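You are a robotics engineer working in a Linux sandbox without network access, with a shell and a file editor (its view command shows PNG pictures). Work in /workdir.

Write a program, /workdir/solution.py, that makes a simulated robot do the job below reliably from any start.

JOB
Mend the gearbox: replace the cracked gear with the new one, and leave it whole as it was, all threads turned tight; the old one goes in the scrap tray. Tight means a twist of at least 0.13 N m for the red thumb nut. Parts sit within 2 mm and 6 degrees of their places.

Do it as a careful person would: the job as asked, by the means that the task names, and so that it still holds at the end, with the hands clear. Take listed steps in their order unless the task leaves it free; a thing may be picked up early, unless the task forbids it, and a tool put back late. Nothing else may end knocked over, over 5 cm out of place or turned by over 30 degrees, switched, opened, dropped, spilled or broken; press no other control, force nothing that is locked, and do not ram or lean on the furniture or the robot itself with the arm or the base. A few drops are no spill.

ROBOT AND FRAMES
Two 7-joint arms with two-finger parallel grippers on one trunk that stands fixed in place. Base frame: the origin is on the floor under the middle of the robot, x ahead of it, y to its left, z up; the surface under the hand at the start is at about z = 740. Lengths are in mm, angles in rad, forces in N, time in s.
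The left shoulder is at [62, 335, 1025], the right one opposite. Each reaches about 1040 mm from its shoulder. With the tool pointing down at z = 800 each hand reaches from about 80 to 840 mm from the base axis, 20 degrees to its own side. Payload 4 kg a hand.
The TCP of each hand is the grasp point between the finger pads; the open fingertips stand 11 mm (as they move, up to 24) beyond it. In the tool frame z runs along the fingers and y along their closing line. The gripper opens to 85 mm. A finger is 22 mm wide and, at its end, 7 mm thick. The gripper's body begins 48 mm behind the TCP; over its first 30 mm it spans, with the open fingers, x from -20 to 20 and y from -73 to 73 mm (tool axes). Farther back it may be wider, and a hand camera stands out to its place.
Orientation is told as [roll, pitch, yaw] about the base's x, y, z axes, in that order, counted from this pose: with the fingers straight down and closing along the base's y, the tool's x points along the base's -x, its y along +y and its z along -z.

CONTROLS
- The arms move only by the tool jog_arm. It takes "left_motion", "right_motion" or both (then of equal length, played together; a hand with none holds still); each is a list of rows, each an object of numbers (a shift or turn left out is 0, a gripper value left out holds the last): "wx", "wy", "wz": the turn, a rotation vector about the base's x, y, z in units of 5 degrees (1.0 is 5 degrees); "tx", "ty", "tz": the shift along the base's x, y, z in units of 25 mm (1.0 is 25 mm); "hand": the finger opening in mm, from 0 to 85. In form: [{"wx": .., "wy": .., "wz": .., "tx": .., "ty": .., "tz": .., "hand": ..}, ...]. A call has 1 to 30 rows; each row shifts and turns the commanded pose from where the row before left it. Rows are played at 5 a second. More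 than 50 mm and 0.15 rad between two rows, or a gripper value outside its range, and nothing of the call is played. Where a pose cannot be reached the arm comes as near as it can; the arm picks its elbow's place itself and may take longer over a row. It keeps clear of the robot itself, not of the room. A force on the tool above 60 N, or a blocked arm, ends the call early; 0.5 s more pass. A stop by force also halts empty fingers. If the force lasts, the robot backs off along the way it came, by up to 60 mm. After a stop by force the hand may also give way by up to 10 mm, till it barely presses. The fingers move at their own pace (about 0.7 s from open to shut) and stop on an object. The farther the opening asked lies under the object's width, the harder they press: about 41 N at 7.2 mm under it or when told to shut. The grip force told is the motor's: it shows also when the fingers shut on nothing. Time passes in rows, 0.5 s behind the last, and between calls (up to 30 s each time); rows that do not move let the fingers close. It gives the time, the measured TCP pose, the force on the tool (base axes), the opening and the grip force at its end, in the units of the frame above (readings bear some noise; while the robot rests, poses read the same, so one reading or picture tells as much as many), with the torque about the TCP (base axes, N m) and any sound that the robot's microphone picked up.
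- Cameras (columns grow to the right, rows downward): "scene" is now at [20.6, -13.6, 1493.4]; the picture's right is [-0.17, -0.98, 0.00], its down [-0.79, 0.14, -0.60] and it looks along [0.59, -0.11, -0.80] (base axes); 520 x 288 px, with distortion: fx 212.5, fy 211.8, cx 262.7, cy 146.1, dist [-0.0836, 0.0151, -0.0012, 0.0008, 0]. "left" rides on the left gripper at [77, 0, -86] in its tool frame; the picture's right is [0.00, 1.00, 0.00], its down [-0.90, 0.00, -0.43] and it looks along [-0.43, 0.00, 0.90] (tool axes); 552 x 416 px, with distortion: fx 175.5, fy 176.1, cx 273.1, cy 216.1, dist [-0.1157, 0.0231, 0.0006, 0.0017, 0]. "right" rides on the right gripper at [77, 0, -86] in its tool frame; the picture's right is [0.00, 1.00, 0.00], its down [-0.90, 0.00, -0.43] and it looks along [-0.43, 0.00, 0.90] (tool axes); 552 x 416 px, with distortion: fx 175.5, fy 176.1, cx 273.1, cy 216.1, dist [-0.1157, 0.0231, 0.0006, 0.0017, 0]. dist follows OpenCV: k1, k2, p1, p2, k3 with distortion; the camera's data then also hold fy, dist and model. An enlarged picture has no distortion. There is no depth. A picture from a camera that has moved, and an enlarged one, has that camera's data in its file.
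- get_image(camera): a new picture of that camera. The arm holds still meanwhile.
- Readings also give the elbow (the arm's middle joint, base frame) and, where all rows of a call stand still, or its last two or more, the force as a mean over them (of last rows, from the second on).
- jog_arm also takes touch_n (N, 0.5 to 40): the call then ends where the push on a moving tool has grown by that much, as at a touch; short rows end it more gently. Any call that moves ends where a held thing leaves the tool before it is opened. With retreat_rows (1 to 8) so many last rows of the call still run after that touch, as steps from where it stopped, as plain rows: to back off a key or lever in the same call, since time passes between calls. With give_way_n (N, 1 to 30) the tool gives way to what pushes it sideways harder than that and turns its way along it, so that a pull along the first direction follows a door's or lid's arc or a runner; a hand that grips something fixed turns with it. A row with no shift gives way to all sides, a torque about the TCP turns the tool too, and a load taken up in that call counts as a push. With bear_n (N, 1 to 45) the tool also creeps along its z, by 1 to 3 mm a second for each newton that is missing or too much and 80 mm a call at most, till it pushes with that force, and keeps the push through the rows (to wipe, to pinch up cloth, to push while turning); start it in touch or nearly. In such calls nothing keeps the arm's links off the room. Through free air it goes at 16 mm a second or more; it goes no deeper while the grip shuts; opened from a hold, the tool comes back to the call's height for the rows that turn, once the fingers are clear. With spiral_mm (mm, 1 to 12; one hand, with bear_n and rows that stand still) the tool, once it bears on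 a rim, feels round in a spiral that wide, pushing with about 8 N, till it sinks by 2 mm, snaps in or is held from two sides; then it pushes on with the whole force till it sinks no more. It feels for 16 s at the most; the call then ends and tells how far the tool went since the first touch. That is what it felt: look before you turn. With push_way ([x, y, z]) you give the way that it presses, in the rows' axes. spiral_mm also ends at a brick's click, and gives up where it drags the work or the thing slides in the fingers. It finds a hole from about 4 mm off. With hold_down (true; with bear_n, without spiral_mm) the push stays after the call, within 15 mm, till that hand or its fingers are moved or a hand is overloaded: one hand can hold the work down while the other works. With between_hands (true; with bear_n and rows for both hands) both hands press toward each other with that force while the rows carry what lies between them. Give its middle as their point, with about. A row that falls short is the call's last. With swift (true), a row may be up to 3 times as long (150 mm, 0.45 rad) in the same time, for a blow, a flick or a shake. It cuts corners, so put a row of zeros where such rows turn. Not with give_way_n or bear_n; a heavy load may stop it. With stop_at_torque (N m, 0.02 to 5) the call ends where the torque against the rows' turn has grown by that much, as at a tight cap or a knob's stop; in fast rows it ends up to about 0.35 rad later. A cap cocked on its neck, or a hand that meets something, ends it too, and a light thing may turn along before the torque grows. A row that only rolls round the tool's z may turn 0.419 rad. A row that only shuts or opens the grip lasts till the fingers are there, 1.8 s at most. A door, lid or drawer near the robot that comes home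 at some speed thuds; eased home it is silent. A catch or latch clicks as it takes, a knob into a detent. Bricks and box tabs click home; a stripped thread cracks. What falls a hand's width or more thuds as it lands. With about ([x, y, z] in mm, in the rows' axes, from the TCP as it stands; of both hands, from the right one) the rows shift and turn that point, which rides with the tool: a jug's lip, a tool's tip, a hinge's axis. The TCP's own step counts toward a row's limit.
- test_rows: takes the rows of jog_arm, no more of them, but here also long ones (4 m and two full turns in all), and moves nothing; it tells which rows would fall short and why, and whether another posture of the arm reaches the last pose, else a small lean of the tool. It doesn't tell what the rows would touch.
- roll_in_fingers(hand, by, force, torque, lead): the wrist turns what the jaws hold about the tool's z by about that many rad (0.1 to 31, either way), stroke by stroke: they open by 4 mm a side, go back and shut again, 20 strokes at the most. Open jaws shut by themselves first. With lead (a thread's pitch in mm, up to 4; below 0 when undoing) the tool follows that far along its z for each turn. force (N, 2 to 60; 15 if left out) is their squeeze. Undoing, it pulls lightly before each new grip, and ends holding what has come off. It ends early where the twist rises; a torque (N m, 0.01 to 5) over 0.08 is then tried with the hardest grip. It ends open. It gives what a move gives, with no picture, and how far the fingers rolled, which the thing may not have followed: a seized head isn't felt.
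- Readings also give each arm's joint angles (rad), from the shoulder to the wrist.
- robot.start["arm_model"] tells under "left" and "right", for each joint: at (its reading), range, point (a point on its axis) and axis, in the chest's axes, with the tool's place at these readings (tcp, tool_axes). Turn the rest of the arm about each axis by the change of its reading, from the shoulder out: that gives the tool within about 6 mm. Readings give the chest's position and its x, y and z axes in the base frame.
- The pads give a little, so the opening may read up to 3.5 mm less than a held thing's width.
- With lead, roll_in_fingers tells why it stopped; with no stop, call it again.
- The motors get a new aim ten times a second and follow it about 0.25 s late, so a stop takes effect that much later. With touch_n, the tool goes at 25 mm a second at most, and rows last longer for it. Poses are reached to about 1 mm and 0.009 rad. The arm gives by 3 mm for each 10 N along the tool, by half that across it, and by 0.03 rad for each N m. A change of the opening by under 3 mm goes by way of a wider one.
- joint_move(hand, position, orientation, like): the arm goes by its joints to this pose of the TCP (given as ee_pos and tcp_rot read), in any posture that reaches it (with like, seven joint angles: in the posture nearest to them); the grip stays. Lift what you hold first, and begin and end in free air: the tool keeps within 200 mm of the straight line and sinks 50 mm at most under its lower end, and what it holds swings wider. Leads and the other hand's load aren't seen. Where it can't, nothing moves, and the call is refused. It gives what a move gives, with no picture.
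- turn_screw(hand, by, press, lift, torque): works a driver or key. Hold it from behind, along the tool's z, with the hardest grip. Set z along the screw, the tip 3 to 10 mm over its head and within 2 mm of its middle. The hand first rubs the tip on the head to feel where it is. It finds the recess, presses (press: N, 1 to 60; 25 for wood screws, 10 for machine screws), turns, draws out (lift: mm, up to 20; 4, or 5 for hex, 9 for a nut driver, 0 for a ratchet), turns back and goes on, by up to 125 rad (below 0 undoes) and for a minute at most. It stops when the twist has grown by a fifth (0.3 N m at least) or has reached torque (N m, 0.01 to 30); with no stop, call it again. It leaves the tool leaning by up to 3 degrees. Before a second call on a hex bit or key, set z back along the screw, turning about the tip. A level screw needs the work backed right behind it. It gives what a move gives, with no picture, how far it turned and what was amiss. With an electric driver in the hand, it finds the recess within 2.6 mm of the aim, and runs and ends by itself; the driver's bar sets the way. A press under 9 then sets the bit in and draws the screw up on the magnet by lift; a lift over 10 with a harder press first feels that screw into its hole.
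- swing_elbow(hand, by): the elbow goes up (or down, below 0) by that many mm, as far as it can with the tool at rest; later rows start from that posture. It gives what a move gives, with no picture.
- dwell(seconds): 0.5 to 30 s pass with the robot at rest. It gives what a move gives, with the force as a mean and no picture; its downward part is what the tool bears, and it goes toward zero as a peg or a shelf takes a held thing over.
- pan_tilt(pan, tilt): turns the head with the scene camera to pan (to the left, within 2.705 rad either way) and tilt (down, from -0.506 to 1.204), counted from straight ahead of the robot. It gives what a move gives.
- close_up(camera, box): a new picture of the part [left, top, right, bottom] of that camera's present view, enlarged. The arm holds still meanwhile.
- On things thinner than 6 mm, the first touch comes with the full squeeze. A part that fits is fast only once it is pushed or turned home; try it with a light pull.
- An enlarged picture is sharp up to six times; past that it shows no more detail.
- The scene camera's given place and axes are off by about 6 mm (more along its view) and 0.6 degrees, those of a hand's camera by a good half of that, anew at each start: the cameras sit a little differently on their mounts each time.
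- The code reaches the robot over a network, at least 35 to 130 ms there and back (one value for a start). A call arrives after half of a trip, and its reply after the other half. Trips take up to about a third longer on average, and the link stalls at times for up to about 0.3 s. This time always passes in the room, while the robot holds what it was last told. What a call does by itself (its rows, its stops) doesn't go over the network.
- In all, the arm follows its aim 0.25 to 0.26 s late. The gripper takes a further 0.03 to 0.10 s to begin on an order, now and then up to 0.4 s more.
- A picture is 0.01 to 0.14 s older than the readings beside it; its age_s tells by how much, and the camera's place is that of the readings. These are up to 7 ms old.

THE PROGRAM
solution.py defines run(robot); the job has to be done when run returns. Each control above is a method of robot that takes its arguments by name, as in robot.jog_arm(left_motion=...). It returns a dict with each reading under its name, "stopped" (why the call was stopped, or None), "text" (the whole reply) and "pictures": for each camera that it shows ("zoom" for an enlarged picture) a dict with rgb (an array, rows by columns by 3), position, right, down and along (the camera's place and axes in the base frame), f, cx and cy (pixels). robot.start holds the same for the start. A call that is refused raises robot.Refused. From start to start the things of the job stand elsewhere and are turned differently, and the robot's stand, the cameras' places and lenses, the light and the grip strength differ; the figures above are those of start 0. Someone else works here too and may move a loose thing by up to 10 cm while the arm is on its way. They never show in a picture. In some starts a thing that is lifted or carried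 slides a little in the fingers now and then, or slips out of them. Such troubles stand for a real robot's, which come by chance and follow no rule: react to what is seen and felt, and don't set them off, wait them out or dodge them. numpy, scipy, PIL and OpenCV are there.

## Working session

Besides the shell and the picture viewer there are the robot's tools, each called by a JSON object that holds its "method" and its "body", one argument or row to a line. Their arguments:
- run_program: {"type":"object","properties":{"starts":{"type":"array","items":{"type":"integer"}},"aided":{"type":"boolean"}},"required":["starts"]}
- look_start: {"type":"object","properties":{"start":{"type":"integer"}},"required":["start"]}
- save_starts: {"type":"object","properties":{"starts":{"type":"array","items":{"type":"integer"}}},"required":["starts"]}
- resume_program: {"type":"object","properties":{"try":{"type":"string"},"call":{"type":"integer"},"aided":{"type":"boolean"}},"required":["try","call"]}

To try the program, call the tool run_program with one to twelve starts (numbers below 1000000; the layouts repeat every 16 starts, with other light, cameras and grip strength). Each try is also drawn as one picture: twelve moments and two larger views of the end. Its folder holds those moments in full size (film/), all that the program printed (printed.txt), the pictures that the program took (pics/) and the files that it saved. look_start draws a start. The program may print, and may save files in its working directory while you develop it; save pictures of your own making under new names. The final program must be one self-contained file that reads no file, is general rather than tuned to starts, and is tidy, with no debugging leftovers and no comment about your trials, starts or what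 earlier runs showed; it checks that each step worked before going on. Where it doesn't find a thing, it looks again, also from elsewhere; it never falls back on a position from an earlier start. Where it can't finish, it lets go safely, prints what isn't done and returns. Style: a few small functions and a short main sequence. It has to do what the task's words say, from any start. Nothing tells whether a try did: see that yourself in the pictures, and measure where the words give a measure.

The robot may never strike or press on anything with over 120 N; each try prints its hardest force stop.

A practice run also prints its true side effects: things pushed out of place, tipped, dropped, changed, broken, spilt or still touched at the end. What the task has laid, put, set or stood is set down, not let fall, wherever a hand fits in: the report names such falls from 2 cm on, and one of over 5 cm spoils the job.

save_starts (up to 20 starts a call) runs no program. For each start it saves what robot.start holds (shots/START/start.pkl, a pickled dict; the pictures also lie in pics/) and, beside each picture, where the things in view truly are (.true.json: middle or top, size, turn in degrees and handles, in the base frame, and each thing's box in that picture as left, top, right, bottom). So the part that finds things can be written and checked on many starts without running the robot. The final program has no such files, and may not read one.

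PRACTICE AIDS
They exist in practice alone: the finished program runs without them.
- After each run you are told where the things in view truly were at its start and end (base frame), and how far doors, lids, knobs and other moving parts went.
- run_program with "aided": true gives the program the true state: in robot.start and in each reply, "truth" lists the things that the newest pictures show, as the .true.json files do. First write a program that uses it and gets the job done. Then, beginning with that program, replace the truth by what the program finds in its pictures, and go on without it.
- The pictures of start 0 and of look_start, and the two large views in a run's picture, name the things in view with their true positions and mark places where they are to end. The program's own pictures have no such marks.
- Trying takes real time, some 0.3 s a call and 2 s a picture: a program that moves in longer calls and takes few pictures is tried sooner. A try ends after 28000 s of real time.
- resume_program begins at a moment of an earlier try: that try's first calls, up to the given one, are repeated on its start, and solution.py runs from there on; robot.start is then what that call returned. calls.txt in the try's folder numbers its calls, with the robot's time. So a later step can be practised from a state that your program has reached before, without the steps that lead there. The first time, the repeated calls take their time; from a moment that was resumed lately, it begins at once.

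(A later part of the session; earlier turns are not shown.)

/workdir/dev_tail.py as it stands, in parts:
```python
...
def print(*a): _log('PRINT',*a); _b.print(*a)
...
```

{"method": "run_program", "body": {
  "starts": [32,33,34,39,41,43],
  "aided": true
}}

```text
start 32: the program ran to its end; ended at 840 s after 514 calls; force stops 0; side effects: none; picture: runs/017_start32/film.png
truly, at the start (base frame, mm): white gear middle [584.0, -26.0, 799.0], turned -90.0 degrees; new gear middle [476.0, -207.0, 749.0], turned 113.0 degrees; green gear middle [584.0, -102.0, 808.0], turned -90.0 degrees; bridge bar middle [584.0, -60.0, 826.0], turned -90.0 degrees; red thumb nut middle [584.0, 42.0, 836.0], turned -90.0 degrees; red thumb nut middle [584.0, -162.0, 836.0], turned -90.0 degrees; cracked gear middle [584.0, -64.0, 794.0], turned -90.0 degrees; scrap tray top [609.0, -295.0, 744.0], turned -94.0 degrees; motor pinion middle [584.0, 12.0, 781.0], turned to 0.0 degrees (shut 0.0, open 360.0); black plug middle [550.0, 367.0, 745.0], turned -90.0 degrees; black lead middle [441.0, 412.0, 743.0]; black plug middle [550.0, 457.0, 745.0], turned -90.0 degrees; motor stand middle [699.0, 447.0, 806.0], turned -90.0 degrees; scrap tray middle [609.0, -295.0, 754.0], turned -94.0 degrees
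truly, at the end (base frame, mm): white gear middle [584.0, -26.0, 799.0], turned -90.0 degrees; new gear middle [476.0, -207.0, 749.0], turned 113.0 degrees; green gear middle [584.0, -102.0, 808.0], turned -90.0 degrees; brass sleeve middle [485.0, -299.0, 749.0], turned -67.0 degrees; bridge bar middle [424.0, -60.0, 744.0], turned -90.0 degrees; red thumb nut middle [484.0, 40.0, 746.0], turned -155.0 degrees; red thumb nut middle [484.0, -128.0, 746.0], turned -156.0 degrees; cracked gear middle [584.0, -64.0, 794.0], turned -90.0 degrees; scrap tray top [609.0, -295.0, 744.0], turned -94.0 degrees; scrap tray middle [609.0, -295.0, 754.0], turned -94.0 degrees; motor pinion middle [584.0, 12.0, 781.0], turned to 0.0 degrees (shut 0.0, open 360.0); black lead middle [441.0, 412.0, 743.0]; gearbox leaflet middle [869.0, -71.0, 873.0], turned -78.0 degrees; blue lead middle [442.0, 572.0, 743.0]; black plug middle [550.0, 457.0, 745.0], turned -90.0 degrees; black plug middle [550.0, 367.0, 745.0], turned -90.0 degrees
truly, parts that move: motor pinion turns from 0 (shut) to 360 (open) degrees: 0 at the start, 0 to 0 on the way, 0 at the end

start 33: the program ran to its end; ended at 870 s after 528 calls; force stops 0; side effects: none; picture: runs/017_start33/film.png
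truly, at the start (base frame, mm): white gear middle [484.0, -76.0, 799.0], turned -90.0 degrees; new gear middle [351.0, -194.0, 749.0], turned 71.0 degrees; green gear middle [484.0, -152.0, 808.0], turned -90.0 degrees; bridge bar middle [484.0, -110.0, 826.0], turned -90.0 degrees; red thumb nut middle [484.0, -8.0, 836.0], turned -90.0 degrees; red thumb nut middle [484.0, -212.0, 836.0], turned -90.0 degrees; cracked gear middle [484.0, -114.0, 794.0], turned -90.0 degrees; scrap tray top [433.0, -376.0, 744.0], turned -65.0 degrees; motor pinion middle [484.0, -38.0, 781.0], turned to 0.0 degrees (shut 0.0, open 360.0); gearbox leaflet middle [724.0, -53.0, 873.0], turned -70.0 degrees; scrap tray middle [433.0, -376.0, 754.0], turned -65.0 degrees
truly, at the end (base frame, mm): white gear middle [484.0, -76.0, 799.0], turned -90.0 degrees; new gear middle [351.0, -194.0, 749.0], turned 71.0 degrees; green gear middle [484.0, -152.0, 808.0], turned -90.0 degrees; brass sleeve middle [385.0, 100.0, 749.0], turned 157.0 degrees; bridge bar middle [325.0, -30.0, 744.0], turned -90.0 degrees; red thumb nut middle [385.0, -9.0, 746.0], turned -156.0 degrees; red thumb nut middle [384.0, -259.0, 746.0], turned -156.0 degrees; cracked gear middle [484.0, -114.0, 794.0], turned -90.0 degrees; scrap tray top [433.0, -376.0, 744.0], turned -65.0 degrees; black plug middle [450.0, 317.0, 745.0], turned -90.0 degrees; black lead middle [341.0, 362.0, 743.0]; motor pinion middle [484.0, -38.0, 781.0], turned to 0.0 degrees (shut 0.0, open 360.0); black plug middle [450.0, 407.0, 745.0], turned -90.0 degrees; motor stand middle [599.0, 397.0, 806.0], turned -90.0 degrees; blue plug middle [450.0, 477.0, 745.0], turned -90.0 degrees; blue lead middle [342.0, 522.0, 743.0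]
truly, parts that move: motor pinion turns from 0 (shut) to 360 (open) degrees: 0 at the start, 0 to 0 on the way, 0 at the end

start 34: the program ran to its end; ended at 426 s after 211 calls; force stops 1, the hardest at 60 N; side effects: none; picture: runs/017_start34/film.png
truly, at the start (base frame, mm): white gear middle [484.0, -26.0, 799.0], turned -90.0 degrees; new gear middle [363.0, -300.0, 749.0], turned 60.0 degrees; green gear middle [484.0, -102.0, 808.0], turned -90.0 degrees; bridge bar middle [484.0, -60.0, 826.0], turned -90.0 degrees; red thumb nut middle [484.0, 42.0, 836.0], turned -90.0 degrees; red thumb nut middle [484.0, -162.0, 836.0], turned -90.0 degrees; cracked gear middle [484.0, -64.0, 794.0], turned -90.0 degrees; scrap tray top [509.0, -295.0, 744.0], turned -94.0 degrees; motor pinion middle [484.0, 12.0, 781.0], turned to 0.0 degrees (shut 0.0, open 360.0); gearbox leaflet middle [638.0, 68.0, 873.0], turned -89.0 degrees; scrap tray middle [509.0, -295.0, 754.0], turned -94.0 degrees; black plug middle [450.0, 367.0, 745.0], turned -90.0 degrees
truly, at the end (base frame, mm): white gear middle [484.0, -26.0, 799.0], turned -140.0 degrees; new gear middle [363.0, -300.0, 749.0], turned 60.0 degrees; green gear middle [484.0, -102.0, 808.0], turned -102.0 degrees; brass sleeve middle [433.0, -142.0, 746.0], turned -77.0 degrees; bridge bar middle [335.0, -60.0, 744.0], turned -90.0 degrees; red thumb nut middle [385.0, 41.0, 746.0], turned -156.0 degrees; red thumb nut middle [384.0, -159.0, 746.0], turned -156.0 degrees; cracked gear middle [484.0, -64.0, 794.0], turned -64.0 degrees; scrap tray top [509.0, -295.0, 744.0], turned -94.0 degrees; motor pinion middle [484.0, 12.0, 781.0], turned to 104.0 degrees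 (shut 0.0, open 360.0); gearbox leaflet middle [638.0, 68.0, 873.0], turned -89.0 degrees; scrap tray middle [509.0, -295.0, 754.0], turned -94.0 degrees; black lead middle [341.0, 412.0, 743.0]; black plug middle [450.0, 457.0, 745.0], turned -90.0 degrees; black plug middle [450.0, 367.0, 745.0], turned -90.0 degrees; blue plug middle [450.0, 527.0, 745.0], turned -90.0 degrees
truly, parts that move: motor pinion turns from 0 (shut) to 360 (open) degrees: 0 at the start, -0.2 to 104 on the way, 104 at the end

start 39: the program ran to its end; ended at 547 s after 316 calls; force stops 0; side effects: none; picture: runs/017_start39/film.png
truly, at the start (base frame, mm): white gear middle [484.0, -26.0, 799.0], turned -90.0 degrees; new gear middle [442.0, -345.0, 749.0], turned -67.0 degrees; green gear middle [484.0, -102.0, 808.0], turned -90.0 degrees; bridge bar middle [484.0, -60.0, 826.0], turned -90.0 degrees; red thumb nut middle [484.0, 42.0, 836.0], turned -90.0 degrees; red thumb nut middle [484.0, -162.0, 836.0], turned -90.0 degrees; cracked gear middle [484.0, -64.0, 794.0], turned -90.0 degrees; scrap tray top [379.0, -123.0, 744.0], turned -160.0 degrees; gearbox leaflet middle [702.0, 42.0, 873.0], turned -91.0 degrees; motor pinion middle [484.0, 12.0, 781.0], turned to 0.0 degrees (shut 0.0, open 360.0); scrap tray middle [379.0, -123.0, 754.0], turned -160.0 degrees; black plug middle [450.0, 367.0, 745.0], turned -90.0 degrees
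truly, at the end (base frame, mm): white gear middle [484.0, -26.0, 799.0], turned -90.0 degrees; new gear middle [442.0, -345.0, 749.0], turned -67.0 degrees; green gear middle [484.0, -102.0, 808.0], turned -90.0 degrees; brass sleeve middle [275.0, -306.0, 746.0], turned -87.0 degrees; bridge bar middle [324.0, 69.0, 744.0], turned -90.0 degrees; red thumb nut middle [385.0, 41.0, 746.0], turned -157.0 degrees; red thumb nut middle [384.0, -239.0, 746.0], turned -157.0 degrees; cracked gear middle [484.0, -64.0, 794.0], turned -90.0 degrees; scrap tray top [379.0, -123.0, 744.0], turned -160.0 degrees; scrap tray middle [379.0, -123.0, 754.0], turned -160.0 degrees; motor pinion middle [484.0, 12.0, 781.0], turned to 0.0 degrees (shut 0.0, open 360.0); black lead middle [341.0, 412.0, 743.0]; black plug middle [450.0, 457.0, 745.0], turned -90.0 degrees; black plug middle [450.0, 367.0, 745.0], turned -90.0 degrees; blue plug middle [450.0, 527.0, 745.0], turned -90.0 degrees; motor stand middle [599.0, 447.0, 806.0], turned -90.0 degrees
truly, parts that move: motor pinion turns from 0 (shut) to 360 (open) degrees: 0 at the start, 0 to 0 on the way, 0 at the end

start 41: the program ran to its end; ended at 630 s after 349 calls; force stops 0; side effects: none; picture: runs/017_start41/film.png
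truly, at the start (base frame, mm): white gear middle [484.0, -26.0, 799.0], turned -90.0 degrees; new gear middle [313.0, -275.0, 749.0], turned 164.0 degrees; green gear middle [484.0, -102.0, 808.0], turned -90.0 degrees; bridge bar middle [484.0, -60.0, 826.0], turned -90.0 degrees; red thumb nut middle [484.0, 42.0, 836.0], turned -90.0 degrees; red thumb nut middle [484.0, -162.0, 836.0], turned -90.0 degrees; cracked gear middle [484.0, -64.0, 794.0], turned -90.0 degrees; scrap tray top [483.0, -282.0, 744.0], turned -84.0 degrees; motor pinion middle [484.0, 12.0, 781.0], turned to 0.0 degrees (shut 0.0, open 360.0); scrap tray middle [483.0, -282.0, 754.0], turned -84.0 degrees; gearbox leaflet middle [707.0, -140.0, 873.0], turned -80.0 degrees; black plug middle [450.0, 367.0, 745.0], turned -90.0 degrees
truly, at the end (base frame, mm): white gear middle [484.0, -26.0, 799.0], turned -90.0 degrees; new gear middle [313.0, -275.0, 749.0], turned 164.0 degrees; green gear middle [484.0, -102.0, 808.0], turned -90.0 degrees; brass sleeve middle [459.0, -120.0, 746.0], turned -140.0 degrees; bridge bar middle [336.0, -60.0, 744.0], turned -90.0 degrees; red thumb nut middle [384.0, 40.0, 746.0], turned -156.0 degrees; red thumb nut middle [384.0, -161.0, 746.0], turned -156.0 degrees; cracked gear middle [484.0, -64.0, 794.0], turned -90.0 degrees; scrap tray top [483.0, -282.0, 744.0], turned -84.0 degrees; motor pinion middle [484.0, 12.0, 781.0], turned to 0.0 degrees (shut 0.0, open 360.0); scrap tray middle [483.0, -282.0, 754.0], turned -84.0 degrees; gearbox leaflet middle [707.0, -140.0, 873.0], turned -80.0 degrees; black lead middle [341.0, 412.0, 743.0]; black plug middle [450.0, 367.0, 745.0], turned -90.0 degrees; black plug middle [450.0, 457.0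, 745.0], turned -90.0 degrees; blue plug middle [450.0, 527.0, 745.0], turned -90.0 degrees
truly, parts that move: motor pinion turns from 0 (shut) to 360 (open) degrees: 0 at the start, 0 to 0 on the way, 0 at the end

start 43: the program ran to its end; ended at 908 s after 556 calls; force stops 0; side effects: none; picture: runs/017_start43/film.png
truly, at the start (base frame, mm): white gear middle [434.0, -26.0, 799.0], turned -90.0 degrees; new gear middle [273.0, -76.0, 749.0], turned -135.0 degrees; green gear middle [434.0, -103.0, 808.0], turned -90.0 degrees; bridge bar middle [434.0, -60.0, 826.0], turned -90.0 degrees; red thumb nut middle [434.0, 42.0, 836.0], turned -90.0 degrees; red thumb nut middle [434.0, -162.0, 836.0], turned -90.0 degrees; cracked gear middle [434.0, -64.0, 794.0], turned -90.0 degrees; scrap tray top [383.0, -305.0, 744.0], turned 44.0 degrees; gearbox leaflet middle [634.0, 22.0, 873.0], turned -91.0 degrees; scrap tray middle [383.0, -305.0, 754.0], turned 44.0 degrees; motor pinion middle [434.0, 12.0, 781.0], turned to 0.0 degrees (shut 0.0, open 360.0)
truly, at the end (base frame, mm): white gear middle [434.0, -26.0, 799.0], turned -90.0 degrees; new gear middle [273.0, -76.0, 749.0], turned -135.0 degrees; green gear middle [434.0, -103.0, 808.0], turned -90.0 degrees; brass sleeve middle [334.0, -41.0, 749.0], turned -113.0 degrees; bridge bar middle [273.0, 102.0, 744.0], turned -90.0 degrees; red thumb nut middle [335.0, 41.0, 746.0], turned -157.0 degrees; red thumb nut middle [334.0, -159.0, 746.0], turned -157.0 degrees; cracked gear middle [434.0, -64.0, 794.0], turned -90.0 degrees; scrap tray top [383.0, -305.0, 744.0], turned 44.0 degrees; motor pinion middle [434.0, 12.0, 781.0], turned to 0.0 degrees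 (shut 0.0, open 360.0); gearbox leaflet middle [634.0, 22.0, 873.0], turned -91.0 degrees; scrap tray middle [383.0, -305.0, 754.0], turned 44.0 degrees; black plug middle [400.0, 457.0, 745.0], turned -90.0 degrees; black plug middle [400.0, 367.0, 745.0], turned -90.0 degrees; motor stand middle [549.0, 447.0, 806.0], turned -90.0 degrees; black lead middle [292.0, 412.0, 743.0]
truly, parts that move: motor pinion turns from 0 (shut) to 360 (open) degrees: 0 at the start, 0 to 0 on the way, 0 at the end
```

```bash
cd /workdir; python3 - <<'E'
import re,glob
for run in sorted(glob.glob('runs/017*')):
    print('==',run, open(run+'/printed.txt').read().strip().replace('\n',' | '))
    cur=''
    for l in open(run+'/log.txt'):
        if l.startswith('carry'):
            if cur: print(cur)
            cur=l.split()[1]+':'
        elif 'MISHAP' in l: cur+=' '+l.strip()[:90]
        else:
            m=re.match(r"\s+(\w+) ([\d.]+) w (\S+) (\S+) (.*)",l); t=eval(m[5])
            cur+=' %s %s/%d %s'%(m[1][0],m[3],float(m[4]),'(%.0f %.0f %.0f y%d t%d)'%(*t[0][0],t[0][1],t[0][2]) if t else '-')
    print(cur)
E
```

```text
== runs/017_start32 
0: h 11.9/39 (0 1 -18 y-90 t0) c 11.9/38 (0 0 -18 y-90 t0) l 11.9/38 (-0 1 -18 y-90 t1)
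1: h 12.0/11 (0 1 -18 y-90 t0) c 12.0/11 (0 1 -18 y-90 t0) l 12.0/10 (0 1 -19 y-90 t0)
2: h 11.8/38 (-0 -0 -18 y-90 t1) c 11.6/38 (0 0 -18 y-60 t0) l 11.6/38 (0 -0 -18 y-60 t0) MISHAP 3 missed [ 483.6 -299.8  768.4] l 30.0/0 (-1 -77 -141 y-63 t0)
4: h 11.2/38 (-0 1 -18 y-65 t0) c 11.2/39 (0 0 -23 y-67 t1) l 11.2/39 (0 0 -23 y-67 t0) MISHAP 5 missed [ 483.7 -301.2  767.8] l 29.6/0 (2 -77 -140 y-67 t0)
6: h 11.2/38 (-0 1 -18 y-67 t1) c 11.2/39 (0 0 -19 y-67 t1) l 11.2/38 (0 1 -18 y-67 t1) MISHAP 7 missed [ 484.5 -299.3  768. ] l 29.9/0 (1 -77 -140 y-67 t0)
8: h 11.2/38 (-0 1 -18 y-67 t1) c 11.2/38 (0 -0 -19 y-67 t1) l 11.2/39 (-0 0 -18 y-67 t1) MISHAP 9 missed [ 484.6 -302.2  768.2] l 29.3/0 (1 -78 -140 y-67 t0)
10: h 11.2/38 (-0 -0 -18 y-67 t0) c 11.2/38 (-0 -0 -18 y-67 t0) l 11.2/38 (0 0 -18 y-67 t0) MISHAP 11 missed [ 485.7 -300.5  767.4] l 29.6/0 (1 -76 -142 y-67 t0)
12: h 11.5/38 (0 0 -18 y-67 t1) c 11.5/39 (0 0 -18 y-67 t0) l 11.5/38 (-0 -0 -18 y-67 t0) MISHAP 13 missed [ 484.1 -299.8  768.5] l 29.7/0 (0 -79 -142 y-67 t0)
14: h 11.3/38 (0 -0 -17 y-67 t0) c 11.3/38 (-0 -0 -18 y-67 t0) l 11.3/39 (0 -1 -18 y-67 t0) MISHAP 15 missed [ 483.1 -301.3  767. ] l 29.7/0 (-2 -78 -142 y-67 t0)
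16: h 11.1/39 (0 0 -18 y-67 t0) c 11.1/39 (0 0 -19 y-67 t0) l 11.1/39 (-0 0 -19 y-67 t0) MISHAP 17 missed [ 483.8 -300.2  767.9] l 29.6/0 (1 -78 -141 y-67 t0)
18: h 11.2/38 (-1 1 -18 y-67 t0) c 11.2/38 (-0 0 -18 y-67 t0) l 11.2/38 (0 0 -18 y-67 t0) MISHAP 19 missed [ 485.  -299.6  768.1] l 29.6/0 (-0 -77 -142 y-67 t0)
== runs/017_start33 
0: h 12.0/40 (0 0 -18 y-90 t0) c 12.0/41 (-0 -0 -18 y-90 t0) l 12.0/40 (0 0 -18 y-90 t0)
1: h 11.9/11 (-0 0 -18 y-90 t0) c 11.9/11 (-0 -0 -18 y-90 t1) l 11.9/11 (0 0 -18 y-90 t0)
2: h 11.8/41 (0 -1 -18 y-90 t0) c 11.8/41 (0 -1 -18 y-90 t0) l 11.8/40 (0 -1 -18 y-90 t0)
3: h 12.0/17 (0 -0 -18 y-90 t0) c 12.0/17 (-0 0 -18 y-90 t0) l 12.0/16 (0 0 -18 y-90 t0)
4: h 12.1/41 (0 0 -18 y-90 t0) c 12.1/40 (0 -1 -19 y-90 t0) l 12.1/40 (0 0 -18 y-90 t0)
5: h 12.0/17 (-0 -0 -18 y-90 t0) c 12.0/18 (0 -1 -18 y-89 t0) l 12.0/17 (-0 -0 -18 y-89 t1)
6: h 12.0/40 (-0 -1 -18 y-89 t1) c 11.6/41 (-0 -1 -18 y-62 t0) l 11.6/41 (-0 -0 -18 y-62 t0) MISHAP 7 missed [384.5 101.6 767.7] l 30.7/0 (-52 4 -140 y143 t0)
8: h 11.9/41 (0 -1 -18 y144 t0) c 11.4/40 (-0 -1 -18 y169 t0) l 11.4/40 (-0 -1 -18 y169 t0) MISHAP 9 missed [385.1  98.4 767.7] l 30.2/0 (2 -78 -140 y166 t0)
10: h 11.3/41 (-0 -1 -17 y166 t0) c 11.3/40 (-0 -1 -18 y166 t0) l 11.3/40 (-0 -1 -18 y165 t0) MISHAP 11 missed [384.6 102.4 768.2] l 29.5/0 (1 -78 -140 y157 t0)
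12: h 11.4/41 (-0 -1 -18 y157 t0) c 11.4/41 (0 -1 -18 y157 t0) l 11.4/41 (0 -1 -18 y157 t0) MISHAP 13 missed [384.7 100.5 768.6] l 29.7/0 (0 -78 -140 y157 t0)
14: h 11.2/40 (0 -1 -18 y157 t0) c 11.2/40 (0 -1 -19 y157 t0) l 11.2/40 (0 -1 -19 y157 t0) MISHAP 15 missed [383.9  99.8 767.3] l 29.5/0 (0 -78 -141 y158 t0)
16: h 10.9/40 (0 -1 -18 y158 t0) c 10.9/40 (-0 -1 -19 y158 t0) l 10.9/41 (-0 -1 -18 y158 t0) MISHAP 17 missed [384.  100.9 768.3] l 29.7/0 (-0 -78 -141 y158 t0)
18: h 11.5/40 (0 -1 -18 y158 t0) c 11.5/40 (-0 -0 -18 y158 t0) l 11.5/40 (0 -0 -17 y158 t0) MISHAP 19 missed [384.4 101.5 768.3] l 29.4/0 (1 -79 -140 y157 t0)
== runs/017_start34 
 MISHAP 0 missed [384.5 -59.5 768.1] l 29.9/0 (59 -153 -142 y-98 t0) MISHAP 1 the hand does not get to its place [ 446.2 -135.9  781.3] l 48.3/0 (-10 -84 -143 y-77 t90)
== runs/017_start39 
0: h 11.9/44 (0 -2 -17 y-89 t0) c 11.8/44 (0 -1 -17 y-55 t0) l 11.8/44 (-0 -0 -17 y-55 t0) MISHAP 1 missed [ 354.4 -310.8  766.9] l 30.1/0 (-0 -76 -141 y-56 t0)
2: h 11.7/44 (-0 0 -18 y-56 t0) c 11.7/44 (-0 -0 -18 y-57 t0) l 11.7/45 (0 0 -17 y-57 t0) MISHAP 3 missed [ 354.  -309.   767.8] l 29.9/0 (0 -78 -141 y-57 t0)
4: h 11.6/45 (-0 1 -18 y-57 t0) c 11.6/44 (0 1 -19 y-57 t0) l 11.6/44 (0 1 -19 y-58 t0) MISHAP 5 missed [ 355.7 -309.6  767.5] l 30.2/0 (1 -77 -141 y-60 t0)
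6: h 11.2/44 (0 0 -17 y-69 t1) c 11.2/44 (0 0 -18 y-70 t1) l 11.2/44 (-0 -0 -18 y-70 t1)
7: h 11.1/10 (0 0 -17 y-69 t1) MISHAP 7 the sleeve slipped out of the fingers [ 354.  -310.4  890. ] l 30.4/0 (-79 -73 -143 y-87 t90)
== runs/017_start41 
0: h 11.9/36 (-0 -0 -17 y-90 t0) c 11.9/36 (0 -0 -17 y-90 t0) l 11.9/36 (-0 0 -18 y-90 t0)
1: h 11.9/15 (-0 -2 -18 y-90 t0) c 11.9/15 (0 -2 -18 y-90 t0) l 11.9/15 (0 -2 -18 y-90 t1)
2: h 12.3/36 (0 -0 -17 y-90 t1) c 12.3/36 (0 -0 -18 y-90 t1) l 12.3/36 (0 -1 -18 y-90 t1)
3: h 11.9/15 (-0 -2 -17 y-90 t1) c 11.9/15 (0 -1 -18 y-90 t1) l 11.9/15 (0 -2 -17 y-90 t0)
4: h 12.3/36 (1 -2 -18 y-90 t0) c 12.3/37 (0 -2 -18 y-90 t0) l 12.3/36 (-0 -2 -18 y-90 t0)
5: h 12.0/15 (0 -2 -18 y-90 t0) c 12.0/15 (-0 -1 -18 y-90 t0) l 12.0/15 (0 -1 -18 y-90 t0)
6: h 12.0/36 (0 0 -17 y-90 t1) c 12.0/37 (0 0 -17 y-90 t0) l 12.0/36 (-1 0 -18 y-90 t0)
7: h 11.8/14 (-0 -2 -18 y-90 t1) c 11.8/14 (0 -1 -18 y-90 t0) l 11.8/14 (-0 -2 -18 y-90 t0) MISHAP 8 missed [385.9 -61.5 768.1] l 29.9/0 (73 -138 -140 y-140 t90)
== runs/017_start43 
0: h 11.8/49 (-0 -0 -18 y-91 t1) c 11.8/50 (-0 -1 -17 y-91 t0) MISHAP 0 the sleeve slipped out of the fingers [332.6 201.5 809. ] l 30.1/0 (0 -78 -141 y-112 t0)
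1: h 11.3/23 (0 -1 -17 y-112 t0) c 11.3/23 (-0 -2 -17 y-112 t0) l 11.3/24 (-0 -2 -18 y-112 t0)
2: h 11.2/49 (0 -2 -18 y-112 t1) c 11.2/49 (0 -1 -17 y-113 t0) l 11.2/49 (0 -1 -17 y-113 t0)
3: h 11.0/12 (0 -0 -18 y-113 t0) c 11.0/12 (0 -0 -18 y-113 t1) l 11.0/12 (-1 -0 -18 y-113 t1)
4: h 11.3/50 (-0 -1 -17 y-113 t0) c 11.3/49 (-0 -1 -18 y-113 t0) l 11.3/49 (0 -1 -18 y-113 t0)
5: h 11.1/12 (-0 -2 -18 y-112 t0) c 11.1/12 (-0 -1 -18 y-113 t0) l 11.1/11 (0 -1 -18 y-113 t0)
6: h 11.2/49 (-0 -0 -18 y-113 t0) c 11.2/49 (-0 0 -18 y-113 t0) l 11.2/50 (0 -0 -18 y-113 t0)
7: h 11.4/11 (-0 -2 -17 y-113 t0) c 11.4/12 (0 -2 -17 y-113 t0) MISHAP 7 the sleeve slipped out of the fingers [334.8 -39.3 783.2] l 30.2/0 (-1 -77 -140 y-113 t0)
8: h 11.2/49 (0 -2 -18 y-113 t0) c 11.2/49 (0 -2 -18 y-113 t0) l 11.2/49 (0 -1 -18 y-113 t1)
9: h 11.4/11 (0 -3 -18 y-112 t0) c 11.4/12 (0 -2 -18 y-113 t1) l 11.4/11 (0 -2 -19 y-113 t0)
10: h 11.4/49 (-0 -1 -17 y-113 t0) c 11.4/50 (0 -1 -18 y-113 t0) l 11.4/49 (-0 -0 -18 y-113 t0)
11: h 11.3/12 (-0 -1 -17 y-113 t1) c 11.3/12 (0 -2 -18 y-112 t0) l 11.3/12 (0 -1 -18 y-112 t0)
12: h 11.1/49 (0 -2 -18 y-112 t0) c 11.1/49 (-0 -2 -18 y-112 t0) MISHAP 12 the sleeve slipped out of the fingers [333.9 200.1 862.3] l 30.3/0 (-0 -78 -140 y-113 t0)
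13: h 11.2/25 (-0 -1 -18 y-113 t0) c 11.2/24 (-0 -1 -18 y-113 t0) l 11.2/25 (-0 -1 -18 y-113 t0)
14: h 11.2/49 (0 -0 -18 y-113 t0) c 11.2/49 (0 -1 -18 y-113 t1) l 11.2/50 (-0 -1 -18 y-113 t0)
15: h 11.3/12 (0 -1 -18 y-113 t0) c 11.3/12 (0 -1 -19 y-113 t0) l 11.3/12 (0 -1 -19 y-113 t0)
16: h 11.1/49 (0 -1 -18 y-112 t1) c 11.1/49 (-0 -1 -18 y-112 t0) l 11.1/50 (-1 -1 -18 y-112 t0)
17: h 11.4/12 (-0 -2 -18 y-112 t0) c 11.4/12 (0 -2 -18 y-112 t0) l 11.4/11 (0 -2 -19 y-112 t0)
18: h 11.4/49 (-0 -1 -19 y-112 t0) c 11.4/50 (-0 -1 -18 y-112 t0) l 11.4/49 (0 -1 -18 y-112 t0)
19: h 11.3/12 (0 -2 -18 y-113 t0) c 11.3/11 (0 -2 -18 y-113 t1) l 11.3/12 (0 -2 -19 y-113 t1)
```

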